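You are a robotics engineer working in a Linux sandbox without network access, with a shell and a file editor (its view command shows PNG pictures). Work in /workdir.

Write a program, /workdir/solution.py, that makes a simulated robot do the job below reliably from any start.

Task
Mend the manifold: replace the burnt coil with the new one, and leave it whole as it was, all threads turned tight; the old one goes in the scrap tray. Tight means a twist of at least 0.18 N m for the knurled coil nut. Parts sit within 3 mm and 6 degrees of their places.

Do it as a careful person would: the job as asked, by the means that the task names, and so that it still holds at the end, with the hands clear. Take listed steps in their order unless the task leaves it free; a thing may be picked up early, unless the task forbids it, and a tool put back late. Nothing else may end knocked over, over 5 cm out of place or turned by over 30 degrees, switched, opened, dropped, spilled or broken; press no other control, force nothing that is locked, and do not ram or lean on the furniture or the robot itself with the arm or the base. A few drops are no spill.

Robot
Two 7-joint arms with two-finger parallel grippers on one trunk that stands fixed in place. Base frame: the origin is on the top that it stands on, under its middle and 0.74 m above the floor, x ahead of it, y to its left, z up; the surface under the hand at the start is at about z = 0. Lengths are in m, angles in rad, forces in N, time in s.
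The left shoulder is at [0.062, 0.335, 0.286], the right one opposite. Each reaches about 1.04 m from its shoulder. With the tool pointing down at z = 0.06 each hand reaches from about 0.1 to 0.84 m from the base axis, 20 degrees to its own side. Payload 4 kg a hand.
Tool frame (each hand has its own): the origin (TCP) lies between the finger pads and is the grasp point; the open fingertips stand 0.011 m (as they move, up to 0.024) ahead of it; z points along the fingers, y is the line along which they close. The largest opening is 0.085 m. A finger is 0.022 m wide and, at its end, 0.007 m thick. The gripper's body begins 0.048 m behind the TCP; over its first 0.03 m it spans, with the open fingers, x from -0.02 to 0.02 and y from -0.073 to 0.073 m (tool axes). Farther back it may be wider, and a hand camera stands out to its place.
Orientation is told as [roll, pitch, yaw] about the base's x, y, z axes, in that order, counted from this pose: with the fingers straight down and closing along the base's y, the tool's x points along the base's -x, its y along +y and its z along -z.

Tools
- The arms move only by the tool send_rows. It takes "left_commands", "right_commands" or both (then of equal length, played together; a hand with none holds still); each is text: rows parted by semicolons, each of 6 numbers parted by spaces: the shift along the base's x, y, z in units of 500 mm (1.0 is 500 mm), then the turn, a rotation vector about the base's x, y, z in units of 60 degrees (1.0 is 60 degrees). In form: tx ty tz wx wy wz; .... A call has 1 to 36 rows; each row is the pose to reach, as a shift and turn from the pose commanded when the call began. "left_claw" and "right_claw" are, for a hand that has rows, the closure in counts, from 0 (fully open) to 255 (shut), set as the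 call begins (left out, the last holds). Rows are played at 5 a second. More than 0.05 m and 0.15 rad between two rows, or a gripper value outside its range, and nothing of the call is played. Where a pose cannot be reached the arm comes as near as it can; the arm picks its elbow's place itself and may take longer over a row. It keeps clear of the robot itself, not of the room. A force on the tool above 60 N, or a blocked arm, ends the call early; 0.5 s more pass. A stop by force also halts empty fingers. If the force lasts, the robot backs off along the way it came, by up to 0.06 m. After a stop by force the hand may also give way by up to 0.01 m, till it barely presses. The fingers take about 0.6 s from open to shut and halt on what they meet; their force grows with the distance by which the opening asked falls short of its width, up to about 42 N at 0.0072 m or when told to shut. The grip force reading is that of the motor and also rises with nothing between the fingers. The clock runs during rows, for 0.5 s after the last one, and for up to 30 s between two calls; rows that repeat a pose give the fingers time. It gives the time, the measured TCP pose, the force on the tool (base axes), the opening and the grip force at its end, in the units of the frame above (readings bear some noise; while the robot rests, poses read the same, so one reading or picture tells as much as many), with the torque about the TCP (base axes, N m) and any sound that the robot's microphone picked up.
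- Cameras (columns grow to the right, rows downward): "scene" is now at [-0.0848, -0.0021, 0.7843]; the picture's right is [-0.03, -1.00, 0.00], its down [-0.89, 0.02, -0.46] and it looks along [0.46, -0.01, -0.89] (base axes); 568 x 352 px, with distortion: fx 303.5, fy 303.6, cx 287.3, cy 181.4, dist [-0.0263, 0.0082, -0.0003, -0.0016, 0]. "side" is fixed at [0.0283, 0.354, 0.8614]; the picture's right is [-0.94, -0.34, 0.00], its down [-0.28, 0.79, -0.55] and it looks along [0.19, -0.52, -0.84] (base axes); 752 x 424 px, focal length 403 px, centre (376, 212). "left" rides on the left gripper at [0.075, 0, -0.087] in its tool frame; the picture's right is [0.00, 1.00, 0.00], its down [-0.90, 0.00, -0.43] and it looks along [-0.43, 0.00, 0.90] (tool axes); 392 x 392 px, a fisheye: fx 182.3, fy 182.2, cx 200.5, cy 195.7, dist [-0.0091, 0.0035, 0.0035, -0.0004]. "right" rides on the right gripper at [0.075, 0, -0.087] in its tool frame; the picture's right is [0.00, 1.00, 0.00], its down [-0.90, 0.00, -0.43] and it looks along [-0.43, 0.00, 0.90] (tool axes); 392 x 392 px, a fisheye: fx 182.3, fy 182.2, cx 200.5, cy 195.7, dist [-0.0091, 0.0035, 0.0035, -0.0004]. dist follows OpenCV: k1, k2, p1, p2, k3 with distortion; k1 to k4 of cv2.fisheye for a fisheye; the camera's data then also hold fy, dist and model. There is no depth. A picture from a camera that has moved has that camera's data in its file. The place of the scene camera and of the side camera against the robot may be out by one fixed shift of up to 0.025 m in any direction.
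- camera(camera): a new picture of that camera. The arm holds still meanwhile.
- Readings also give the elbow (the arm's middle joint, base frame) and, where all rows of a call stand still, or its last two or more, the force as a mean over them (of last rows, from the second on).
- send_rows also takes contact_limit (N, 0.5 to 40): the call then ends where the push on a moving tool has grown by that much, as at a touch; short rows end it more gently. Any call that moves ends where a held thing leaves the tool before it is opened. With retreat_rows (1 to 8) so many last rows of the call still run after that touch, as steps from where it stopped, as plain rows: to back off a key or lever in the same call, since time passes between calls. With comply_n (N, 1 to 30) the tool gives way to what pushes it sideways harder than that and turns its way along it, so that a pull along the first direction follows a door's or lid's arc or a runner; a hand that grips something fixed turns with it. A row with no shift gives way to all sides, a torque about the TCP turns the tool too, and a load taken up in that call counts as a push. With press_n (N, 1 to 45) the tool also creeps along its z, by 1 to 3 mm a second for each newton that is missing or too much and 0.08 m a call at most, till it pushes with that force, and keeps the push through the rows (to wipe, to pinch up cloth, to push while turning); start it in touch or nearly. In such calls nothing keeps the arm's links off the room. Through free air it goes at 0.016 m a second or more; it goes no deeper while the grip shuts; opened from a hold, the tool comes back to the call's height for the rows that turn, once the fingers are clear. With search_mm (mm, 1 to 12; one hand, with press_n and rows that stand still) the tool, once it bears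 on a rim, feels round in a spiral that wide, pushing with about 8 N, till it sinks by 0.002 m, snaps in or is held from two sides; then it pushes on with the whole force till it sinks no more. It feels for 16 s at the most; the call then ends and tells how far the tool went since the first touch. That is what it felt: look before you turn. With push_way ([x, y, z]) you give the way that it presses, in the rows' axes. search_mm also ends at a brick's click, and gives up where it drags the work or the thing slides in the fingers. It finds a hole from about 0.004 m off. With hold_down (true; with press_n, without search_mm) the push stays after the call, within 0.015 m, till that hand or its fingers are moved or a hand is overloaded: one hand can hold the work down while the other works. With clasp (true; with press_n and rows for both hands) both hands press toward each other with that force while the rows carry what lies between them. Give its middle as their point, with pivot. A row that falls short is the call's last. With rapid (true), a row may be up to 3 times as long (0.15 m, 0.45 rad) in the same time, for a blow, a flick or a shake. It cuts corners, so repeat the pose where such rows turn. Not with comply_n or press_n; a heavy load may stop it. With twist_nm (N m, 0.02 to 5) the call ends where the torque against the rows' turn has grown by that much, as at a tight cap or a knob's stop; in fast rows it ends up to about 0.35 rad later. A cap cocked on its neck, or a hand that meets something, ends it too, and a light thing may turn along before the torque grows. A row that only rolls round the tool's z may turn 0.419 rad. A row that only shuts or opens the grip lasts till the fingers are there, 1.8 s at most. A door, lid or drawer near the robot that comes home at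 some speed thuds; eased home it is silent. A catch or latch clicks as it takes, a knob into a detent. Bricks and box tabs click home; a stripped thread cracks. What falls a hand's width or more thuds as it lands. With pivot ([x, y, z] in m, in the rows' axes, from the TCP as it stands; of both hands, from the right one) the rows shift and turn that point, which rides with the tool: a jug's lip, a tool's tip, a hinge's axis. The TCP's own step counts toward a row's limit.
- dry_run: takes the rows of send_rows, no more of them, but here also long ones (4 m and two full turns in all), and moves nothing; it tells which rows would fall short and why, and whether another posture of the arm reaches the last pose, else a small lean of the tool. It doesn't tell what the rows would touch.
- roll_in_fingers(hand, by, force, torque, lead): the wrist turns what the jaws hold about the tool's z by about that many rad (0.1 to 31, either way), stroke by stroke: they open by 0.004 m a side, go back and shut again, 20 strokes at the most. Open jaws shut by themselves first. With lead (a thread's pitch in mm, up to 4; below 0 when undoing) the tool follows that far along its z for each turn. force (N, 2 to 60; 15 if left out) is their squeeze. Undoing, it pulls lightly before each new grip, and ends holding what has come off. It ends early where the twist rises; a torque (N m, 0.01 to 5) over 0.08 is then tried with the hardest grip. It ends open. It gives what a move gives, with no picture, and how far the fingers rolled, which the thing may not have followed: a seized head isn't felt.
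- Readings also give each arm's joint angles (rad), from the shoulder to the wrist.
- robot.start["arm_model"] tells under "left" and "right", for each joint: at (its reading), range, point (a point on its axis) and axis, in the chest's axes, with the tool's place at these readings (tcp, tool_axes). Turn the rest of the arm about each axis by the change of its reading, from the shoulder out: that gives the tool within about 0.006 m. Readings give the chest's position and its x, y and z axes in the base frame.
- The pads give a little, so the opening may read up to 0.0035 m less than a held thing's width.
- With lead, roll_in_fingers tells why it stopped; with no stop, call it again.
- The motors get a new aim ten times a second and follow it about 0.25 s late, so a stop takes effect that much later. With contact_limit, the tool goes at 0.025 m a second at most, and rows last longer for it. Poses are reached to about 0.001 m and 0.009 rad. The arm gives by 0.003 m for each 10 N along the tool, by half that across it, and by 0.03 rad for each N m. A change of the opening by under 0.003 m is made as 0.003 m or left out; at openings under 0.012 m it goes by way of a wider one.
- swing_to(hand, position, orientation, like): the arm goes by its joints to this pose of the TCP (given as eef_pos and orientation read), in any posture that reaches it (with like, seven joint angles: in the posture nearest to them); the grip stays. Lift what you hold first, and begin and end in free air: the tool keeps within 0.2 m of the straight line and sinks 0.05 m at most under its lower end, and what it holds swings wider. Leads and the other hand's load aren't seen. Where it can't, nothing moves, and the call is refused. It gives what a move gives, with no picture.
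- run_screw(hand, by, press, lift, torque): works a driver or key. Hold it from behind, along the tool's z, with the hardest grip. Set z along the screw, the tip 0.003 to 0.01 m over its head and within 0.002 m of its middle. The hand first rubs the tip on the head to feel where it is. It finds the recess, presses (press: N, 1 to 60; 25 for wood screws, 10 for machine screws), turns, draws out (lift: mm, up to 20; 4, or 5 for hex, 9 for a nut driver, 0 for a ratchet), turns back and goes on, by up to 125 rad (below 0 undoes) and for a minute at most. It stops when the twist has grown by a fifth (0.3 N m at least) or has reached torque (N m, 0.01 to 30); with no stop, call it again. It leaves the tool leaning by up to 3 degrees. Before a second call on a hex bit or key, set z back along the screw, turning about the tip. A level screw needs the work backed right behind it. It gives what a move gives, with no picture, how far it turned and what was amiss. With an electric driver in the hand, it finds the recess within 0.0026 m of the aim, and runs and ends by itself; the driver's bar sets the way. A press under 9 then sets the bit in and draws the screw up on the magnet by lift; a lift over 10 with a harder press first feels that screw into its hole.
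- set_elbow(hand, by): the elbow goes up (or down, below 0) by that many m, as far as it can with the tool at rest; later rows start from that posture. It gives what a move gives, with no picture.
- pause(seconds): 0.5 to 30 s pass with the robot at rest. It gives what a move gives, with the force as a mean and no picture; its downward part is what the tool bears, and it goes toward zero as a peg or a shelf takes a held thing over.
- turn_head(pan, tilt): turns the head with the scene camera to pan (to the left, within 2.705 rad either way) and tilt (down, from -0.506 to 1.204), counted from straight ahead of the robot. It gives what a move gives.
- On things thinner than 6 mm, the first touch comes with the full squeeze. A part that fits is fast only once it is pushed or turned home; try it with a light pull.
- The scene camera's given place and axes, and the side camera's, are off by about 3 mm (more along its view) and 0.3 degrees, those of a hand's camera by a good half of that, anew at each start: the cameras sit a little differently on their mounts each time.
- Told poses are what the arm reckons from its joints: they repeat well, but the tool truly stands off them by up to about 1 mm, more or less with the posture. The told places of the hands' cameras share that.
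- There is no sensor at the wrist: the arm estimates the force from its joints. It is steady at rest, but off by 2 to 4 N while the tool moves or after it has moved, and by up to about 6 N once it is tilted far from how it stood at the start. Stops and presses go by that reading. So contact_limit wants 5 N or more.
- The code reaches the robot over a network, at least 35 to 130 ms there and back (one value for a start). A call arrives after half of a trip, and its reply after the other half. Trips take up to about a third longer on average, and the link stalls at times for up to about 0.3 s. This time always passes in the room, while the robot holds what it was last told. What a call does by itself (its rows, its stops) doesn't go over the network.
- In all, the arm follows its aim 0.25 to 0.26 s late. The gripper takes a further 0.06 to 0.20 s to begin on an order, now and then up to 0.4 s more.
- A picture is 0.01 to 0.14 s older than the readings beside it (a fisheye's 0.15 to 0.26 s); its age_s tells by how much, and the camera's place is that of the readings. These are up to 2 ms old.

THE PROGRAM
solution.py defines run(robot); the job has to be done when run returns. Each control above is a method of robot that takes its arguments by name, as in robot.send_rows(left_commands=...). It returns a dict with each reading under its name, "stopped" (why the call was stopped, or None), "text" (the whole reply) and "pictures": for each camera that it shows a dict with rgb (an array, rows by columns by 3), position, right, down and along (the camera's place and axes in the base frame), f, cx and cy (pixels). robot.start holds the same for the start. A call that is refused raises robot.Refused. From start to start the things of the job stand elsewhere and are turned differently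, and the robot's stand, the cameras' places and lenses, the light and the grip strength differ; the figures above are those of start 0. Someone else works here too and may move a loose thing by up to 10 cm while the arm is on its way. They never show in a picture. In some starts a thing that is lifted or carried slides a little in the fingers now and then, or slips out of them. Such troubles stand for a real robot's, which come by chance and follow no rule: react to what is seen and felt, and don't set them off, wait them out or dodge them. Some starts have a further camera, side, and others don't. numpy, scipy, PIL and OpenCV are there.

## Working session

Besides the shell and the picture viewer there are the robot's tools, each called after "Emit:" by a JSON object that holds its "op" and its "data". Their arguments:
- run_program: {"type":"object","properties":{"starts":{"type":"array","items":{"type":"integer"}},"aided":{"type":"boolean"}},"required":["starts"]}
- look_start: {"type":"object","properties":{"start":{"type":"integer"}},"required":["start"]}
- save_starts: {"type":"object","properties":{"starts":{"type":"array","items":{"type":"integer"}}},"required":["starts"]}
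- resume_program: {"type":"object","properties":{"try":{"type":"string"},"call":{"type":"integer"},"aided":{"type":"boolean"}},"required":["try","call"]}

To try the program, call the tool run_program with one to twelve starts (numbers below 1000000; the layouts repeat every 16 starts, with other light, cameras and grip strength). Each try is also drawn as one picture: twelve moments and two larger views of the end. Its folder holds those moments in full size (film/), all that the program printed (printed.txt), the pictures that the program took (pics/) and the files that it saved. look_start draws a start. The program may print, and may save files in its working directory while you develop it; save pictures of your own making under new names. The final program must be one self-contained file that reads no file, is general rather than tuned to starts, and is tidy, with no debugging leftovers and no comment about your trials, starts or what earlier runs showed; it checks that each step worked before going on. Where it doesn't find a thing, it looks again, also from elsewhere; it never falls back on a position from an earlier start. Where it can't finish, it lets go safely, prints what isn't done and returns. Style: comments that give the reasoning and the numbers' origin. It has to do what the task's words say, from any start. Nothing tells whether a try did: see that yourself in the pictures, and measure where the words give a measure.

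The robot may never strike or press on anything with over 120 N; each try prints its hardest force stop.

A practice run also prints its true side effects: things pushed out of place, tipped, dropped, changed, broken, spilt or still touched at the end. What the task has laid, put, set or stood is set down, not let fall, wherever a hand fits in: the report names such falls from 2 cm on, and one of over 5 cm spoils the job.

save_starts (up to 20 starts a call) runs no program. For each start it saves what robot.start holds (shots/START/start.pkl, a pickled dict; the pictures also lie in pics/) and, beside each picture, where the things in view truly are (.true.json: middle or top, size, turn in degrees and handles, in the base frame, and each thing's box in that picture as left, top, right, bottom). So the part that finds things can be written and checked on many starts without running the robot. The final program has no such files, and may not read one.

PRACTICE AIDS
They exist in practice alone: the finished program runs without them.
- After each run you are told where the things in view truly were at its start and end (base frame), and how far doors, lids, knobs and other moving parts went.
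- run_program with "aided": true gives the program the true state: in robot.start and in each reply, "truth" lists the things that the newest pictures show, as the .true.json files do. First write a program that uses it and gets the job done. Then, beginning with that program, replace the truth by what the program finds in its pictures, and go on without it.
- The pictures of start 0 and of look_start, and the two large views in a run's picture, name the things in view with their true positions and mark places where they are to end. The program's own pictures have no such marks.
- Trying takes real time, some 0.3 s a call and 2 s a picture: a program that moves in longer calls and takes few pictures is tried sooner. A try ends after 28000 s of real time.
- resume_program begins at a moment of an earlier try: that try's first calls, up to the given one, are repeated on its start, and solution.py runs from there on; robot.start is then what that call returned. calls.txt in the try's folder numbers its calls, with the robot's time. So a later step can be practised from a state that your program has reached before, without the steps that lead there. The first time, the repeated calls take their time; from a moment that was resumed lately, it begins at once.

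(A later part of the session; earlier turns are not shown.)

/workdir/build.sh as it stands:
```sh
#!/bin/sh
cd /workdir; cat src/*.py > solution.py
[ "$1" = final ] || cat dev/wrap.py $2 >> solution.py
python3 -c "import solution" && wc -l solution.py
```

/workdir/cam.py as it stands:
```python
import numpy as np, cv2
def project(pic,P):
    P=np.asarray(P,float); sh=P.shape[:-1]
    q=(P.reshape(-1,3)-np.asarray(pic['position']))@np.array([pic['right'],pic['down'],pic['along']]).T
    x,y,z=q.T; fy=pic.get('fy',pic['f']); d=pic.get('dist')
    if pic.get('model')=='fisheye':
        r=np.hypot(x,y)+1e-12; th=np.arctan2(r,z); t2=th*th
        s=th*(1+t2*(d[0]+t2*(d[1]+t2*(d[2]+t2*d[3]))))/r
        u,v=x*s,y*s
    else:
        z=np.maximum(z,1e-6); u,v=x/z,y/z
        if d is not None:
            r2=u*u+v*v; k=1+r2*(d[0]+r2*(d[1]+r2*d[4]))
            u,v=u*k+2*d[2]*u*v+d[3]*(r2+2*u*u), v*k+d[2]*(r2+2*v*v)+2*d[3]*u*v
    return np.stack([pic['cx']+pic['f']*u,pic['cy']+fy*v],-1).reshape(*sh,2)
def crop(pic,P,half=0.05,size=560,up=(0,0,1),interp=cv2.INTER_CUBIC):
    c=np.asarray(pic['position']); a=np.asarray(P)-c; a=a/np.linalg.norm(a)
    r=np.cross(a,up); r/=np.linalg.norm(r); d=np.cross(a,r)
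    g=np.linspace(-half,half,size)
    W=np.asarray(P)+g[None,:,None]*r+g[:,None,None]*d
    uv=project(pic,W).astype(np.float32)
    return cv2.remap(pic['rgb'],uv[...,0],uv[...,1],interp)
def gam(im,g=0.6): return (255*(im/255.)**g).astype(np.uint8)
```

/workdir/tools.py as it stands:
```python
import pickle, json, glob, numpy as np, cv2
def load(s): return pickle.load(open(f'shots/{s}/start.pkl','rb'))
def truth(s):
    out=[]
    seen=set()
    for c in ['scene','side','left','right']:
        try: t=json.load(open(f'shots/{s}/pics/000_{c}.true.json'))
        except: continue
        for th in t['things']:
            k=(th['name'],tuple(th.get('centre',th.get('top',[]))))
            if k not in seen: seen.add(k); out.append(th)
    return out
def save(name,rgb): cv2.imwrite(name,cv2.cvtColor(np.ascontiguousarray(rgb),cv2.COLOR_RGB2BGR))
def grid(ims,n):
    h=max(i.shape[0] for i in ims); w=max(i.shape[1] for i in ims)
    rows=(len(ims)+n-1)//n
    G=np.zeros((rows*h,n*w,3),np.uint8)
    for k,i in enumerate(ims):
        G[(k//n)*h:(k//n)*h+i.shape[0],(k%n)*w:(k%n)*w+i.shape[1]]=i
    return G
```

```bash
cd /workdir && sed -n 1,300p src/f_job.py
```

```text
# ---------------------------------------------------------------- the job

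GAP = 0.016  # the jaws open by this much more than a part's width
HOVER = 0.045  # the hand comes in, and backs out, along its own axis by this much
STEEPEST = 0.85  # a hand that leans more than this would scrape the table
PITCH = 1.25 * MM  # M8
THREAD = 8 * MM  # from where the nut first rests on the thread to its seat
TIGHT = 0.18

# What a hand holds: the part, its pose in the tool's frame and the jaws' width on it.
Hold = namedtuple("Hold", "part at width")


def lean(at):
    return np.pi - tilt(at)


def backed(at, by=HOVER):
    return at @ pose(-Z * by)


class Job:
    def __init__(self, robot):
        self.robot = robot
        readings = dict(robot.start)
        self.arms = [Arm(robot, side, readings) for side in ("left", "right")]
        self.worker = self.arms[0]  # the arm that works at the manifold
        self.manifold = Thing("manifold", manifold_solids(), ("green", (STEM, 0, 108)))
        self.tray = Thing("scrap tray", tray_solids(), ("red", (0, 0, 10)))
        # The elbow snaps on at under 18 N; the others slide, and need just more than the force's noise.
        coil = [(X, (0, 0, 0), 33), (Y, (0, -2, 0), 38), (Z, (0, 0, 0), 35)]
        nut = [(heading(k * np.pi / 4), (0, 0, 0), 25.6) for k in range(4)] + [(Z, (0, 0, 0), 13)]
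        elbow = [(X, (0, 0, 0), 15.8), (Y, (0, 7, 3), 29.5)]
        self.burnt = Part("burnt coil", coil_solids("burnt", "burnt"), "burnt", COIL_SEAT, coil, 5, 10)
        self.coil = Part("new coil", coil_solids("steel", "black"), "black", COIL_SEAT, coil, 5, 10)
        self.nut = Part("nut", nut_solids(), "white", NUT_SEAT, nut, 4.5, 6, round=True)
        self.elbow = Part("elbow", elbow_solids(), "green", ELBOW_SEAT, elbow, 8, 20)
        self.parts = [self.burnt, self.coil, self.nut, self.elbow]
        self.room = Room([self.manifold, self.tray, *self.parts])
        self.jolted = False  # the manifold isn't fixed, so work on it may shift it by a mm or two
        self.upset = False

    # ------------------------------------------------------------ getting about

    def use(self, arm):
        """Have the other arm out of the way, to its own side, and this one in front."""
        for other in self.arms:
            if other is not arm and not other.parked:
                self.withdraw(other)
                other.swing(0.48, 1.6 * other.sign)
                other.parked = True
        if arm.parked:
            arm.swing(0.38, -0.9 * arm.sign)
            arm.parked = False
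        return arm

    def withdraw(self, arm):
        """Lift the hand above all that is on the table, so that it may swing."""
        distance, bearing = arm.bearing(arm.aim[:3, 3])
        roll = np.clip(arm.wrist(arm.aim)[3], 1.0, 5.3)
        if arm.aim[2, 3] < 0.38:
            self.travel(arm, tool(arm.base + heading(bearing) * np.clip(distance, 0.3, 0.55) + Z * 0.39, bearing + roll))

    def arms_for(self, place):
        return sorted(self.arms, key=lambda arm: (arm.strain(place), arm is not self.worker))

    def route(self, arm, goal, *beyond):
        """A way to the goal that stays just clear of all things, or None. The arm must reach `beyond` too."""
        heights = self.room.heights(0.012, arm.hold and arm.hold.part)
        outline, start = arm.outline(), arm.aim
        # Where the camera would swing into the robot, the hand turns somewhere else on its way.
        turning = [start[:3, 3] + share * (goal - start)[:3, 3] + X * ahead
                   for ahead in (0.06, 0.12, 0) for share in (0.5, 0, 1)]
        for via in [[]] + [[pose(place, at[:3, :3]) for at in (start, goal)] for place in turning]:
            poses = arm.arc([start, *via, goal])
            lifts = ndimage.maximum_filter1d([max(0.0, 0.012 - clearance(heights, at, outline)) for at in poses], 3)
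            stops = [start, *(shifted(at, Z * lift) for at, lift in zip(poses, lifts)), goal]
            path = line([b for a, b in zip([None, *stops], stops) if a is None or max(apart(a, b)) > 1e-6] + [goal])
            tried = path + line([goal, *beyond])
            reached, hopeless = arm.reachable(tried)
            if reached == len(tried):
                return path
            if hopeless or reached >= len(path):
                return None
        return None

    def travel(self, arm, goal):
        path = self.route(arm, goal)
        if path is None:  # the elbow drifts sideways as the hand turns, which may be in the way
            arm.raise_elbow()
            path = self.route(arm, goal)
        if path is None:
            raise Setback(f"the {arm.side} hand finds no way")
        arm.play(path)

    # ------------------------------------------------------------ finding things

    def look_round(self, arm, target, count, height=0.075):
        """Views of a place from different sides, from as near as the hand can get."""
        self.use(arm)
        if abs(arm.read("joint angles")[2]) > 0.8:
            arm.raise_elbow()
        if arm.read("grip_width") < 0.08:
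            arm.grip(0.085)
        heights = self.room.heights(0.012)
        hand = Shape(hand_solids(0.085), 0.05)
        choices = []
        for offset, yaw in itertools.product(lattice(0.1, 0.05), np.arange(12) * np.pi / 6):
            at = tool(target + offset + Z * height, yaw)
            at = shifted(at, Z * max(0.0, 0.012 - clearance(heights, at, arm.outline())))
            eye = placed(at, CAMERA)
            sight = (target - eye) @ at[:3, :3] @ CAMERA_AXIS / norm(target - eye)
            hidden = hand.cast(at, eye, target + lattice(0.012, 0.024))[0].min() < 1
            if sight > 0.7 and not hidden and arm.likely(at):
                choices.append((at, eye, 12 * norm(at[:3, 3] - target) + 20 * arm.strain(at[:3, 3])))
        views = []

        def cost(choice):
            at, eye, far = choice
            sides = [(e - target)[:2] / max(norm((e - target)[:2]), 0.06) for e in (eye, *(v.eye for v in views))]
            alike = max([-0.4] + [sides[0] @ side for side in sides[1:]])
            return far + 2 * alike + 0.15 * abs(arm.wrist(at)[3] - arm.wrist(arm.aim)[3]) - norm(sides[0])

        for _ in range(count):
            choices.sort(key=cost)
            for at, _, _ in choices[:40]:
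                del choices[0]
                path = self.route(arm, at)
                if path:
                    arm.play(path)
                    views.append(arm.look())
                    break
        if not views:
            raise Setback("there is no place to look from")
        return views

    def survey(self):
        """See from above what is where, and measure the working hand's camera on the manifold."""
        for arm in self.arms:
            if not arm.parked:
                arm.go(shifted(arm.aim, Z * max(0.0, 0.42 - arm.aim[2, 3])))
        arm = self.use(self.arms[0])
        arm.swing(0.38, -0.9 * arm.sign)
        arm.grip(0)  # shut fingers hide least
        views = []
        for y in (0.12, -0.2):
            self.travel(arm, tool((0.27, y, 0.34), np.pi))
            views.append(arm.look())
        self.room.survey(views)
        for thing in (self.manifold, self.tray, self.coil):
            thing.at = None
            thing.at = next(iter(self.sightings(thing, views)), None)
        if self.manifold.at is None:
            self.locate(self.manifold)
        for part in (self.burnt, self.nut, self.elbow):
            part.at, part.mounted = self.seat(part), True
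        self.tray.last = self.coil.last = self.manifold.at[:3, 3]
        places = [self.stem()] * 3 + [thing.at[:3, 3] for thing in (self.tray, self.coil) if thing.at is not None]
        self.worker = arm = min(self.arms, key=lambda arm: sum(map(arm.strain, places)))
        self.locate(self.manifold, 4, arm.trim)
        return True

    def sightings(self, thing, views):
        where = (self.room.tall < 0.06) & (norm((GRID - thing.last)[..., :2], axis=-1) < 0.9)
        return thing.sightings(views, self.room.screens(thing), where)

    def guesses(self, thing):
        """Where a thing may be: where it was, then whatever looks like it from farther and farther round."""
        if thing.at is not None:
            yield thing.at
        for middle in (thing.last * [1, 1, 0], *(np.array([0.25, y, 0.0]) for y in (0.0, 0.4, -0.4))):
            views = self.look_round(self.arms_for(middle)[0], middle, 2, height=0.24)
            yield from self.sightings(thing, views)[:3]

    def locate(self, thing, count=2, trim=None):
        """Find a thing's exact pose, or raise a setback. Returns the close views of it."""
        if thing in self.parts and self.off_stem(thing.last if thing.at is None else thing.at[:3, 3]) < 0.03:
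            views = self.locate(self.manifold)
            if self.identify(thing, self.seat(thing), views):
                return views
            thing.lose()
        for guess in self.guesses(thing):
            thing.at = guess  # the hand keeps clear of it
            if thing is self.manifold:
                target = placed(guess, np.array([-STEM, 0, 95]) * MM)
                arm = self.worker if self.worker.strain(target) < 0.03 else self.arms_for(target)[0]
            else:
                target = guess[:3, 3]
                arm = self.arms_for(target)[0]
            views = self.look_round(arm, target, count)
            if self.identify(thing, guess, views, trim):
                return views
            print(f"The {thing.name} isn't at {guess[:2, 3].round(2)}.")
            thing.at = None
        raise Setback(f"the {thing.name} isn't to be seen")

    def identify(self, thing, guess, views, trim=None):
        screens = self.room.screens(thing)
        at = thing.recognise(guess, views, screens)
        if at is None:
            return False
        if trim is not None:
            at = fit(thing.shape, at, views, LEVEL * [1, 1, 0.1, 1, 1, 1], screens, trim, (2, 1.5, 1.5) + (1,) * 7)
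            at = shifted(at, -Z * at[2, 3])
        thing.at, thing.last, thing.views = at, at[:3, 3], views
        if thing is self.manifold:
            self.jolted = False
            for part in self.parts:  # what is on the stem has moved with it
                if part.at is not None and part.mounted:
                    part.at = shifted(part.at, (self.stem() - part.at[:3, 3]) * [1, 1, 0])
        elif thing in self.parts:
            thing.mounted = self.off_stem(at[:3, 3]) < 0.006 and at[2, 3] > 0.05
            if thing.mounted and tilt(at) < 0.3 and abs(at[2, 3] - thing.seat) < 0.003:
                thing.at = pose(self.seat(thing)[:3, 3], levelled(at)[:3, :3])
        return True

    def confirm(self, thing, view, within=0.003):
        """Raise a setback unless a view shows the thing still in its place."""
        screens = self.room.screens(thing)
        at = fit(thing.shape, thing.at, [view], LEVEL, screens)
        if norm((at - thing.at)[:2, 3]) > within or score(thing.shape, at, [view], screens)[1] < 0.22:
            if thing is self.manifold:
                self.jolted = True
            elif thing is self.tray:
                thing.lose()
            raise Setback(f"the {thing.name} isn't where it was")

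    def stem(self):
        return placed(self.manifold.at, -X * STEM * MM)

    def off_stem(self, place):
        return norm((place - self.stem())[:2])

    def seat(self, part):
        return pose(self.stem() + Z * part.seat, self.manifold.at[:3, :3])

    # ------------------------------------------------------------ handling parts

    def room_for(self, heights, at, width, floor):
        """By how much a hand that grips there clears the things round it and the surface below."""
        return min(clearance(heights, at, hand_outline(round(width + GAP, 3))),
                   placed(at, hand_outline(round(width, 3)))[:, 2].min() - floor)

    def grips(self, arm, part, home):
        """The grips that there is room for where the part lies, with their costs."""
        heights = self.room.heights(0.004, part, clutter=False)
        for grip in part.grips:
            at = part.at @ grip.at
            if lean(at) < STEEPEST and abs(at[2, 1]) < 0.5 and (grip.home or not home) and arm.likely(at):
                short = max(0.0, 0.001 - self.room_for(heights, at, grip.width, part.shape.foot(part.at)))
                if short < 0.008:
                    turn = abs(arm.wrist(at)[3] - arm.wrist(arm.aim)[3])
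                    yield (lean(at) ** 2 + 50 * short + 0.3 * (not grip.home) + 0.05 * turn,
                           grip._replace(at=inv(part.at) @ shifted(at, Z * short)))

    def stances(self, part, grip):
        """The ways that a part so held can be stood down, with costs: as it lies, or turned towards upright."""
        for quarter in (0, 1, -1):
            at = levelled(part.at @ pose(axes=rot(grip.at[:3, 1] * quarter * np.pi / 2)))
            upset = np.arccos(abs(at[2, 2]).clip(0, 1)) if part.round else tilt(at)
            if lean(at @ grip.at) < STEEPEST:
                yield (abs(quarter) if part is self.burnt else 2 * upset) + lean(at @ grip.at) ** 2, at[:3, :3]

    def spots(self, part, arms):
        """Bare places near the part, in good reach of these arms, away from tall things and the robot."""
        heights = self.room.heights(0.004, part)
        free, open_ = (ndimage.distance_transform_edt(heights <= low) * CELL for low in (0, 0.06))
        cost = (norm(GRID - part.at[:3, 3], axis=-1) + 8 * (0.06 - free).clip(0) + 2 * (0.12 - open_).clip(0)
                + 3 * (0.15 - GRID[..., 0]).clip(0) + 5 * sum(arm.strain(GRID) for arm in arms))
        cost[free < 0.03] = np.inf
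        spots = []
        while len(spots) < 5 and np.isfinite(cost.min()):
            spots.append(GRID[np.unravel_index(cost.argmin(), cost.shape)])
            cost[norm(GRID - spots[-1], axis=-1) < 0.05] = np.inf
        return spots

    def place_for(self, arm, part, grip, spots):
        """The best pose at one of the spots that the arm can stand the part in, or None."""
        heights = self.room.heights(0.004, part, clutter=False)
        like = self.manifold.at if part in (self.coil, self.elbow) else part.at
        places = []
        for (cost, axes), (rank, spot), yaw in itertools.product(self.stances(part, grip), enumerate(spots), yaws(12)):
            at = pose(spot, yaw @ axes)
            places.append((cost + 0.25 * rank + 0.3 * apart(at, like)[1],
                           shifted(at, Z * (spot[2] - part.shape.foot(at)))))
        places = (at for _, at in sorted(places, key=lambda entry: entry[0])
                  if arm.likely(at @ grip.at) and self.room_for(heights, at @ grip.at, grip.width, 0) > -0.005)
        for at in itertools.islice(places, 20):
            if self.route(arm, shifted(at @ grip.at, Z * HOVER), at @ grip.at):
                return at
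        return None

    def within_reach(self, arm, part, grip):
        return self.route(arm, backed(part.at @ grip.at), part.at @ grip.at) is not None

    def pick(self, arm, part, grip):
        """Grip the part and lift it clear. Returns how it looks in the hand just after gripping."""
        arm.grip(grip.width + GAP)
        self.travel(arm, backed(part.at @ grip.at))
        view = arm.look()
```

```bash
cd /workdir && sed -n 300,600p src/f_job.py; cat dev/vv.py; cat dev/lay.py
```

```text
        view = arm.look()
        self.confirm(part, view)
        if not part.mounted:
            at = fit(part.shape, part.at, [*part.views, view], LEVEL, self.room.screens(part))
            part.at = shifted(at, Z * (part.at - at)[2, 3])
        self.jolted |= part.mounted
        part.fast = False
        if arm.go(part.at @ grip.at, contact_limit=10):
            raise Setback(f"the fingers met something on their way round the {part.name}")
        arm.settle()
        # The jaws centre the part between them; across that, it stays where it is.
        held = shifted(inv(grip.at), placed(inv(arm.at), arm.aim[:3, 3]) * [1, 0, 1])
        if part is self.nut and part.mounted:
            self.unscrew(arm)
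        else:
            arm.grip(0)
        width = arm.read("grip_width")
        if abs(width - grip.width) > (0.003 if grip.home else 0.008):
            raise Setback(f"the jaws read {width} m on the {part.name}")
        arm.hold = Hold(part, held, width)
        seen = None if part.mounted or not grip.home else self.in_hand(arm, arm.look())
        rise = STEM_TOP * MM + 0.006 - part.shape.foot(part.at) if part.mounted else 0.012
        if arm.go(shifted(arm.aim, Z * max(rise, 0.012)), step=0.005, contact_limit=1.5 * part.push):
            raise Setback(f"the {part.name} doesn't come free")
        part.mounted = False
        part.at = arm.at @ held
        return seen

    def in_hand(self, arm, view):
        at = fit(arm.hold.part.shape, arm.at @ arm.hold.at, [view], np.array([0.004, 0.004, 0.004, 0, 0, 0.3]),
                 reaches=(4, 3, 3, 2, 2, 1.5, 1.5, 1, 1, 1, 1))
        return inv(arm.at) @ at

    def let_go(self, arm):
        if arm.hold:
            part = arm.hold.part
            part.at = arm.at @ arm.hold.at
            part.mounted = self.off_stem(part.at[:3, 3]) < 0.006
            arm.hold = None
        arm.grip(arm.read("grip_width") + GAP)
        arm.go(backed(arm.aim), step=0.02)

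    def put(self, arm, place):
        """Lower what is held until it touches down, and let go."""
        part, goal = arm.hold.part, place @ inv(arm.hold.at)
        self.travel(arm, shifted(goal, Z * HOVER))
        part.at = arm.at @ arm.hold.at
        if self.in_tray(place):
            self.confirm(self.tray, arm.look(), within=0.01)
        # It may have slid in the fingers by 5 mm either way.
        if arm.go(shifted(goal, Z * 0.01), contact_limit=8):
            self.room.bare[norm(GRID - place[:3, 3] * [1, 1, 0], axis=-1) < 0.05] = False
            raise Setback(f"something is in the way of the {part.name}")
        if not arm.go(shifted(goal, -Z * 0.012), step=0.002, contact_limit=6):
            raise Setback(f"the {part.name} found no ground")
        self.let_go(arm)
        part.at = place

    def shift(self, part, next_arm, spots=()):
        """Move a part to one of the spots or, failing that, to a bare place in reach of the next arm."""
        arms = [self.worker] if part.mounted else self.arms_for(part.at[:3, 3])
        for arm in arms:
            grips = [(cost + min(stance for stance, _ in [(9, None), *self.stances(part, grip)]), grip)
                     for cost, grip in self.grips(arm, part, home=part.mounted)]
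            for _, grip in sorted(grips, key=lambda entry: entry[0])[:30]:
                if not self.within_reach(self.use(arm), part, grip):
                    continue
                for choice in (spots, self.spots(part, [arm, next_arm])):
                    place = self.place_for(arm, part, grip, choice)
                    if place is not None:
                        self.pick(arm, part, grip)
                        better = self.place_for(arm, part, grip, choice) if part.round else None
                        self.put(arm, place if better is None else better)
                        return
        raise Setback(f"no hand can get at the {part.name}")

    def recover(self):
        """After a setback: stand down what is still held, and get the fingers clear."""
        for arm in (arm for arm in self.arms if not arm.parked):
            hold, width = arm.hold, arm.read("grip_width")
            if hold:
                part = hold.part
                part.at = arm.at @ hold.at
                if width < hold.width - 0.005:
                    print(f"The {part.name} has slipped out of the fingers.")
                    part.lose()
                    arm.hold, part.mounted = None, False
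                    arm.go(backed(arm.aim), step=0.02)
                elif self.off_stem(part.at[:3, 3]) < 0.006 and part.shape.foot(part.at) < STEM_TOP * MM - 0.004:
                    self.let_go(arm)  # the stem holds it
                else:
                    arm.go(shifted(arm.aim, Z * 0.012))
                    place = self.place_for(arm, part, Grip(inv(hold.at), width, False), self.spots(part, [arm]))
                    if place is None:
                        raise Setback(f"there is no place for the {part.name}")
                    self.put(arm, place)
            elif arm.aim[2, 3] < 0.16:
                self.let_go(arm)
        self.upset = False

    # ------------------------------------------------------------ the nut

    def sweep(self, arm):
        """How far the hand can turn where it is, clockwise and anticlockwise from above."""
        roll, limits = arm.wrist(arm.aim)[3], []
        for end in arm.ROLL:
            angles = np.linspace(0, end - roll, 30)
            reached, _ = arm.reachable([turned(arm.aim, Z * angle) for angle in angles])
            limits.append(angles[-1] if reached == len(angles) else angles[max(0, reached - 3)])
        if limits[1] - limits[0] < 1:
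            raise Setback("the hand has no room to turn")
        return limits

    def turn(self, arm, start, angle, height, rate, **options):
        """Turn the hand about the stem to that angle from `start`, rising or sinking to that height."""
        def angle_of(at):
            return arm.wrist(at)[3] - arm.wrist(start)[3]

        before = np.array([angle_of(arm.aim), arm.aim[2, 3]])
        count = max(1, int(np.ceil(abs(angle - before[0]) / rate)))
        stopped = arm.play([pose((*start[:2, 3], z), rot(Z * a) @ start[:3, :3])
                            for a, z in np.linspace(before, (angle, height), count + 1)[1:]], **options)
        return angle_of(arm.aim), stopped

    def unscrew(self, arm):
        """Undo the nut stroke by stroke, following the thread. Ends holding it, free on the thread's end."""
        start = arm.aim
        low, high = self.sweep(arm)
        height = start[2, 3]
        top = max(height, height - self.nut.at[2, 3] + self.nut.seat + THREAD)
        left = 2 * np.pi * (THREAD / PITCH + 0.4)
        while left > 0:
            arm.grip(0.036)
            self.turn(arm, start, low, height, 0.38)
            arm.settle()
            arm.grip(0)
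            stroke = min(high - low, left)
            height = min(top, height + stroke / (2 * np.pi) * PITCH)
            self.turn(arm, start, low + stroke, height, 0.28)
            left -= stroke

    def tighten(self, arm):
        """Run the held nut down the thread until it bears a twist that counts as tight."""
        start = pose((*self.stem()[:2], arm.aim[2, 3]), levelled(arm.aim)[:3, :3])
        low, high = self.sweep(arm)
        angle, turns, height = 0.0, 0.0, start[2, 3]
        bottom = height - THREAD + 0.001
        while turns < THREAD / PITCH + 2:
            end = min(angle, low + 0.3)
            if not turns:  # a light push starts the thread
                reached, _ = self.turn(arm, start, end, height, 0.14, press_n=4, twist_nm=0.3)
            else:
                sunk = max(bottom, height - (angle - end) / (2 * np.pi) * PITCH)
                reached, _ = self.turn(arm, start, end, sunk, 0.2, twist_nm=0.3)
            # The torque reading wanders with the posture, but not while the arm rests. So the hand turns
            # on a little to take up the twist, and what the reading loses as the jaws open is that twist.
            # The pads slip at 0.25 to 0.4 N m, which spares the thread.
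            reached, _ = self.turn(arm, start, reached - 0.25, arm.aim[2, 3], 0.1)
            loaded = arm.read("torque")[2]
            arm.grip(0.036)
            twist = arm.read("torque")[2] - loaded
            turns += (angle - reached) / (2 * np.pi)
            height = max(bottom, start[2, 3] - turns * PITCH)
            if abs(twist) > TIGHT + 0.02 and turns > THREAD / PITCH - 1.5:
                print(f"The nut is home after {turns:.1f} turns and bears {abs(twist):.2f} N m.")
                return
            angle, _ = self.turn(arm, start, high, height, 0.38)
            arm.settle()
            arm.grip(0)
        raise Setback("the nut doesn't come tight")

    # ------------------------------------------------------------ the steps
    # Each looks first, returns True if it finds its work done, and otherwise does the next bit of it.

    def take_off(self, part):
        self.locate(part)
        if part.mounted:
            self.shift(part, self.worker)
        return True

    def in_tray(self, at):
        return self.tray.at is not None and all(abs(placed(inv(self.tray.at), at[:3, 3])) < (0.055, 0.045, 0.034))

    def scrap(self):
        if self.tray.at is None:
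            self.locate(self.tray)
        views = self.locate(self.burnt)
        if self.in_tray(self.burnt.at):
            if not self.identify(self.tray, self.tray.at, views):
                self.tray.lose()
            return self.in_tray(self.burnt.at)
        spots = sorted(lattice(1, 1) * [0.025, 0.015, 0] + Z * 0.004, key=norm)
        self.shift(self.burnt, self.arms_for(self.tray.at[:3, 3])[0], placed(self.tray.at, np.array(spots)))
        return False

    def refit(self, part):
        if self.jolted and not part.mounted:
            self.locate(self.manifold)
        self.locate(part)
        if part.fast and part.mounted:
            shift, turn = apart(part.at, self.seat(part))
            if shift < 0.002 and (part.round or turn < np.radians(4.5)):
                return True
        if part.mounted or not self.mount(part):
            self.shift(part, self.worker)
        return False

    def mount(self, part):
        """Bring a loose part home on the stem. Returns False if it doesn't lie right for that."""
        arm = self.worker
        clear = STEM_TOP * MM + part.half - part.seat + 0.004  # how far above its seat it clears the stem

        def goal_for(held):
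            goals = [self.seat(part) @ pose(axes=yaw) @ inv(held) for yaw in yaws(8 if part.round else 1)]
            for goal in sorted(filter(arm.likely, goals), key=lambda at: -arm.wrist(at)[3]):
                if self.route(self.use(arm), shifted(goal, Z * (clear + 0.01)), goal):
                    return goal
            return None

        grips = [grip for _, grip in sorted(self.grips(arm, part, home=True), key=lambda entry: entry[0])]
        grip = next((grip for grip in grips if apart(part.at, levelled(part.at))[1] < 0.05
                     and goal_for(inv(grip.at)) is not None and self.within_reach(arm, part, grip)), None)
        if grip is None:
            return False
        seen = self.pick(arm, part, grip)
        goal = goal_for(arm.hold.at)
        if goal is None:
            raise Setback("the hand finds no way to the stem")
        self.travel(arm, shifted(goal, Z * (clear + 0.01)))
        part.at = arm.at @ arm.hold.at
        view = arm.look()
        self.confirm(self.manifold, view)
        shift, turn = apart(self.in_hand(arm, view), seen)
        if shift > 0.0013 or turn > np.radians(3) and not part.round:
            raise Setback(f"the {part.name} has slid in the fingers")

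        arm.go(shifted(goal, Z * clear))
        arm.settle()
        self.jolted = True
        rest = shifted(goal, Z * THREAD * part.round)
        arm.go(shifted(rest, -Z * 0.007), step=0.002, contact_limit=part.push)
        for attempt in range(4):
            if arm.at[2, 3] - rest[2, 3] < 0.002:
                break
            if attempt == 3:
                raise Setback(f"the {part.name} doesn't go down the stem")
            arm.play([arm.aim] * 3, press_n=max(part.push, 8), search_mm=3)
        if part.round:
            arm.hold, part.at, part.mounted = None, self.seat(part), True
            self.tighten(arm)
        self.let_go(arm)
        part.fast = True
        return True

    def finish(self):
        for arm in self.arms:
            if not arm.parked:
                self.withdraw(arm)
        return True

    def run(self):
        steps = [("finding the things", self.survey),
                 ("taking off the elbow", lambda: self.take_off(self.elbow)),
                 ("taking off the nut", lambda: self.take_off(self.nut)),
                 ("putting the burnt coil in the scrap tray", self.scrap),
                 ("fitting the new coil", lambda: self.refit(self.coil)),
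                 ("fitting and tightening the nut", lambda: self.refit(self.nut)),
                 ("fitting the elbow", lambda: self.refit(self.elbow))]
        while steps and self.insist(steps[0][1]):
            del steps[0]
        self.insist(self.finish)
        print("Not done: " + "; ".join(name for name, _ in steps) if steps else "The manifold is mended.")

    def insist(self, step):
        for _ in range(12):
            try:
                if self.upset:
                    self.recover()
                if step():
                    return True
            except (Setback, self.robot.Refused) as trouble:
                print(f"Setback: {trouble}")
                self.upset = True
        return False


def run(robot):
    Job(robot).run()
import sys,pickle,glob,time,os
sys.path.insert(0,'/workdir')
for f in ('a_head','b_models','c_vision'): exec(compile(open(f'/workdir/src/{f}.py').read(),f,'exec'))
from cam import crop,gam
from tools import save,grid
def shots(r): return pickle.load(open(r+'/shots.pkl','rb'))
def toolpose(x):
    h=x['cam']; r=x['read']; return pose(r[h+'_eef_pos'],Rotation.from_euler('xyz',r[h+'_orientation']).as_matrix()@TOOL_DOWN)
def mkview(x,trim=np.zeros(6)):
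    sc=[(Shape(hand_solids(x['read'][x['cam']+'_grip_width']),0.02),toolpose(x))] if x['cam'] in('left','right') else []
    return View(x['pic'],sc,trim)
def tr(x,name,near=None):
    c=[t for t in x['truth'] if t['name']==name]
    if near is not None: c.sort(key=lambda t:norm(np.array(t['centre'])-near))
    return c[0] if c else None
OFF={'manifold base':(0,0,-0.052),'scrap tray':(0,0,-0.015),'new coil':(0,0.002,0),'burnt coil':(0,0.002,0),'drain elbow':(0,-0.007,0),'knurled coil nut':(0,0,0)}
COIL_SHAPE,BURNT_SHAPE,NUT_SHAPE,ELBOW_SHAPE=Shape(coil_solids('steel','black')),Shape(coil_solids('burnt','burnt')),Shape(nut_solids()),Shape(elbow_solids())
SH={'manifold base':MANIFOLD,'scrap tray':TRAY,'new coil':COIL_SHAPE,'burnt coil':BURNT_SHAPE,'drain elbow':ELBOW_SHAPE,'knurled coil nut':NUT_SHAPE}
def tpose(t): return pose(t['centre'],rot(Z*np.radians(t['yaw'])))@pose(OFF[t['name']])
def draw(view,items,centre,half,size=300,label=None,g=0.75):
    a=centre-view.eye; dist=norm(a); a=a/dist; r=np.cross(view.axes[:,1],a); r/=norm(r); d=np.cross(a,r)
    gg=np.linspace(-half,half,size); W=centre+gg[None,:,None]*r+gg[:,None,None]*d; uv=view.project(W).astype(np.float32)
    im=gam(cv2.remap(view.picture['rgb'],uv[...,0],uv[...,1],cv2.INTER_CUBIC),g).copy()
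    for k,(sh,at) in enumerate(items):
        q=view.edges(sh,at)[0]-view.eye; s=dist/(q@a)
        for u in (np.c_[q@r*s,q@d*s]/half+1)/2*(size-1): cv2.circle(im,(int(round(u[0])),int(round(u[1]))),1 if size>300 else 0,[(255,0,255),(0,255,255),(255,255,0)][k%3],-1)
    if label: cv2.putText(im,label,(2,12),0,0.4,(255,255,255),2); cv2.putText(im,label,(2,12),0,0.4,(0,0,0),1)
    return im
LEVEL=np.array([5e-3,5e-3,0,0,0,0.1])
import tools,re as _re
def laytruth(r):
    n=int(_re.search(r'start(\d+)',r).group(1))%16; out={}
    for s in [int(d) for d in os.listdir('shots') if d.isdigit() and int(d)%16==n]:
        for t in tools.truth(s):
            if 'centre' in t: out.setdefault(t['name'],t)
    if 'scrap tray' not in out:
        for q in glob.glob('runs/01[689]_*'):
            if int(_re.search(r'start(\d+)',q).group(1))%16==n:
                for x in shots(q):
                    for t in x['truth'] or []:
                        if t['name']=='scrap tray': out.setdefault(t['name'],t)
    return out
def lattice(r,step,zs=(0,)):
    g=np.arange(-r,r+1e-9,step); return np.array([(x,y,z) for x in g for y in g for z in zs])
LAY=[((0.232, -0.046), -67.0, (0.092, 0.227), 87.0, (0.221, -0.277)), ((0.178, 0.123), -109.0, (0.232, 0.331), -58.0, (0.198, -0.159)), ((0.222, -0.272), -70.0, (0.145, -0.11), -29.0, (0.107, -0.577)), ((0.159, 0.083), -74.0, (0.161, 0.298), 95.0, (0.194, -0.172)), ((0.277, 0.121), -105.0, (0.178, 0.214), 15.0, (0.206, -0.148)), ((0.277, 0.11), -113.0, (0.18, 0.276), 130.0, (0.123, -0.16)), ((0.261, 0.015), -84.0, (0.238, 0.147), -97.0, (0.209, -0.249)), ((0.203, -0.296), -54.0, (0.139, -0.153), -142.0, (0.165, -0.583)), ((0.193, 0.002), -54.0, (0.176, 0.16), 69.0, (0.23, -0.259)), ((0.211, -0.311), -80.0, (0.064, -0.239), 106.0, (0.097, -0.565)),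 ((0.212, -0.011), -107.0, (0.099, 0.173), 40.0, (0.193, -0.284)), ((0.205, 0.059), -116.0, (0.151, 0.242), 99.0, (0.134, -0.179)), ((0.241, -0.298), -86.0, (0.143, -0.079), 140.0, (0.142, -0.551)), ((0.254, 0.142), -78.0, (0.145, 0.289), 80.0, (0.121, -0.146)), ((0.23, -0.303), -97.0, (0.092, -0.117), -103.0, (0.135, -0.554)), ((0.18, 0.012), -124.0, (0.17, 0.129), -70.0, (0.22, -0.282))]
```

View /workdir/start0/pics/000_scene.png

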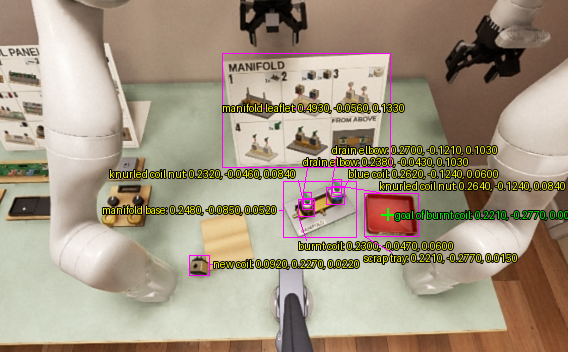

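```bash
cd /workdir && ./build.sh dev
```

```text
1447 solution.py
```

Emit:
{"op": "run_program", "data": {"starts": [3,2,10], "aided": true}}

```text
start 3: the program ran to its end; ended at 820 s after 447 calls; force stops 0; side effects: none; picture: runs/021_start3/film.png
truly, at the start (base frame, m): manifold base middle [0.171, 0.043, 0.052], turned -74.0 degrees; new coil middle [0.161, 0.298, 0.026], turned 95.0 degrees; blue coil middle [0.181, 0.002, 0.06], turned -74.0 degrees; knurled coil nut middle [0.16, 0.083, 0.084], turned -74.0 degrees; drain elbow middle [0.166, 0.085, 0.103], turned -74.0 degrees; knurled coil nut middle [0.182, 0.003, 0.084], turned -74.0 degrees; drain elbow middle [0.189, 0.004, 0.103], turned -74.0 degrees; burnt coil middle [0.158, 0.083, 0.06], turned -74.0 degrees; scrap top [0.194, -0.172, 0.004], turned -121.0 degrees; manifold leaflet middle [0.487, 0.054, 0.133], turned -106.0 degrees; scrap tray middle [0.194, -0.172, 0.015], turned -121.0 degrees; spare coil board middle [0.218, 0.281, 0.004], turned -54.0 degrees; panel dial middle [0.279, 0.52, 0.017], turned -90.0 degrees; display bezel middle [0.319, 0.555, 0.013], turned -90.0 degrees; trim ring middle [0.231, 0.52, 0.018], turned -90.0 degrees
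truly, at the end (base frame, m): manifold base middle [0.171, 0.043, 0.052], turned -74.0 degrees; new coil middle [0.158, 0.082, 0.06], turned -74.0 degrees; blue coil middle [0.18, 0.002, 0.06], turned -74.0 degrees; knurled coil nut middle [0.159, 0.083, 0.083], turned 122.0 degrees; drain elbow middle [0.166, 0.085, 0.103], turned -75.0 degrees; knurled coil nut middle [0.182, 0.003, 0.084], turned -74.0 degrees; drain elbow middle [0.189, 0.004, 0.103], turned -74.0 degrees; burnt coil middle [0.211, -0.153, 0.022], turned -74.0 degrees; scrap top [0.194, -0.172, 0.004], turned -121.0 degrees; spare coil board middle [0.218, 0.281, 0.004], turned -54.0 degrees; manifold leaflet middle [0.487, 0.054, 0.133], turned -106.0 degrees
#201 Setback: the nut has slid in the fingers
#267 The nut is home after 6.1 turns and bears 0.43 N m.
#308 The manifold is mended.

start 2: the program ran to its end; ended at 822 s after 459 calls; force stops 0; side effects: none; picture: runs/021_start2/film.png
truly, at the start (base frame, m): manifold base middle [0.236, -0.311, 0.052], turned -70.0 degrees; new coil middle [0.145, -0.11, 0.026], turned -29.0 degrees; blue coil middle [0.248, -0.351, 0.06], turned -70.0 degrees; knurled coil nut middle [0.222, -0.271, 0.084], turned -70.0 degrees; drain elbow middle [0.228, -0.269, 0.103], turned -70.0 degrees; knurled coil nut middle [0.25, -0.35, 0.084], turned -70.0 degrees; drain elbow middle [0.257, -0.348, 0.103], turned -70.0 degrees; burnt coil middle [0.22, -0.272, 0.06], turned -70.0 degrees; scrap top [0.107, -0.577, 0.004], turned -69.0 degrees; manifold leaflet middle [0.486, -0.419, 0.133], turned -90.0 degrees; scrap tray middle [0.107, -0.577, 0.015], turned -69.0 degrees; panel dial middle [0.279, 0.12, 0.017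], turned -90.0 degrees; display bezel middle [0.319, 0.155, 0.013], turned -90.0 degrees
truly, at the end (base frame, m): manifold base middle [0.236, -0.311, 0.052], turned -70.0 degrees; new coil middle [0.145, -0.11, 0.026], turned -29.0 degrees; blue coil middle [0.248, -0.351, 0.06], turned -70.0 degrees; knurled coil nut middle [0.325, -0.094, 0.007], turned -136.0 degrees; drain elbow middle [0.338, -0.164, 0.01], turned -70.0 degrees; knurled coil nut middle [0.25, -0.35, 0.084], turned -70.0 degrees; drain elbow middle [0.257, -0.348, 0.103], turned -70.0 degrees; burnt coil middle [0.398, -0.102, 0.018], turned -69.0 degrees; scrap top [0.107, -0.577, 0.004], turned -69.0 degrees; spare coil board middle [0.178, -0.124, 0.004], turned -80.0 degrees; panel dial middle [0.279, 0.12, 0.017], turned -90.0 degrees
#53 Setback: the nut isn't where it was
#360 Not done: putting the burnt coil in the scrap tray; fitting the new coil; fitting and tightening the nut; fitt

start 10: the program ran to its end; ended at 4456 s after 2260 calls; force stops 0; side effects: none; picture: runs/021_start10/film.png
truly, at the start (base frame, m): manifold base middle [0.2, -0.051, 0.052], turned -107.0 degrees; new coil middle [0.099, 0.173, 0.026], turned 40.0 degrees; blue coil middle [0.186, -0.09, 0.06], turned -107.0 degrees; knurled coil nut middle [0.213, -0.011, 0.084], turned -107.0 degrees; drain elbow middle [0.219, -0.013, 0.103], turned -107.0 degrees; knurled coil nut middle [0.188, -0.091, 0.084], turned -107.0 degrees; drain elbow middle [0.195, -0.093, 0.103], turned -107.0 degrees; burnt coil middle [0.211, -0.01, 0.06], turned -107.0 degrees; scrap top [0.193, -0.284, 0.004], turned -91.0 degrees; manifold leaflet middle [0.441, -0.037, 0.133], turned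 -102.0 degrees; scrap tray middle [0.193, -0.284, 0.015], turned -91.0 degrees
truly, at the end (base frame, m): manifold base middle [0.2, -0.051, 0.052], turned -107.0 degrees; new coil middle [0.099, 0.173, 0.026], turned 40.0 degrees; blue coil middle [0.186, -0.09, 0.06], turned -107.0 degrees; knurled coil nut middle [0.304, 0.214, 0.007], turned -178.0 degrees; drain elbow middle [0.295, 0.088, 0.01], turned -107.0 degrees; knurled coil nut middle [0.188, -0.091, 0.084], turned -107.0 degrees; drain elbow middle [0.195, -0.093, 0.103], turned -107.0 degrees; burnt coil middle [0.19, -0.284, 0.022], turned -107.0 degrees; scrap top [0.193, -0.284, 0.004], turned -91.0 degrees; spare coil board middle [0.161, 0.183, 0.004], turned -77.0 degrees
e seen
#653 The burnt coil isn't at [ 0.19 -0.29].
#662 The burnt coil isn't at [0.09 0.18].
#671 The burnt coil isn't at [0.28 0.51].
#684 The burnt coil isn't at [ 0.19 -0.29].
#690 The burnt coil isn't at [ 0.23 -0.24].
#696 The burnt coil isn't at [ 0.23 -0.33].
#714 The burnt coil isn't at [0.23 0.42].
#720 The burnt coil isn't at [0.23 0.49].
#729 The burnt coil isn't at [0.09 0.17].
#744 The burnt coil isn't at [ 0.19 -0.28].
#751 The burnt coil isn't at [0.28 0.47].
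#757 The burnt coil isn't at [0.29 0.48].
#757 Setback: the burnt coil isn't to be seen
#777 The burnt coil isn't at [ 0.19 -0.29].
#784 The burnt coil isn't at [0.28 0.51].
#793 The burnt coil isn't at [0.23 0.41].
#811 The burnt coil isn't at [0.09 0.18].
#821 The burnt coil isn't at [0.26 0.76].
#827 The burnt coil isn't at [0.26 0.74].
#845 The burnt coil isn't at [0.23 0.42].
#853 The burnt coil isn't at [-0.09 -0.07].
#859 The burnt coil isn't at [ 0.23 -0.25].
#872 The burnt coil isn't at [ 0.19 -0.29].
#879 The burnt coil isn't at [0.31 0.44].
#885 The burnt coil isn't at [0.31 0.44].
#885 Setback: the burnt coil isn't to be seen
#908 The burnt coil isn't at [0.09 0.18].
#917 The burnt coil isn't at [ 0.23 -0.34].
#923 The burnt coil isn't at [ 0.18 -0.33].
#935 The burnt coil isn't at [0.28 0.51].
#942 The burnt coil isn't at [ 0.23 -0.24].
#948 The burnt coil isn't at [ 0.23 -0.33].
#966 The burnt coil isn't at [0.23 0.42].
#972 The burnt coil isn't at [0.23 0.49].
#980 The burnt coil isn't at [-0.09 -0.07].
#980 Setback: there is no place to look from
#1004 The burnt coil isn't at [0.09 0.18].
#1010 The burnt coil isn't at [0.22 0.42].
#1020 Setback: the burnt coil isn't where it was
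#1022 Setback: head pan, tilt: [0.054, 1.183]
#1024 Setback: head pan, tilt: [0.054, 1.183]
#1026 Setback: head pan, tilt: [0.054, 1.183]
#1028 Setback: head pan, tilt: [0.054, 1.183]
#1030 Setback: head pan, tilt: [0.054, 1.183]
#1032 Setback: head pan, tilt: [0.054, 1.183]
#1034 Setback: head pan, tilt: [0.054, 1.183]
#1036 Setback: head pan, tilt: [0.054, 1.183]
#1038 Setback: head pan, tilt: [0.054, 1.183]
#1040 Setback: head pan, tilt: [0.054, 1.183]
#1042 Setback: head pan, tilt: [0.054, 1.183]
#1044 Setback: head pan, tilt: [0.054, 1.183]
#1046 Setback: head pan, tilt: [0.054, 1.183]
#1048 Setback: head pan, tilt: [0.054, 1.183]
#1050 Setback: head pan, tilt: [0.054, 1.183]
#1050 Not done: putting the burnt coil in the scrap tray; fitting the new coil; fitting and tightening the nut; fitt
```

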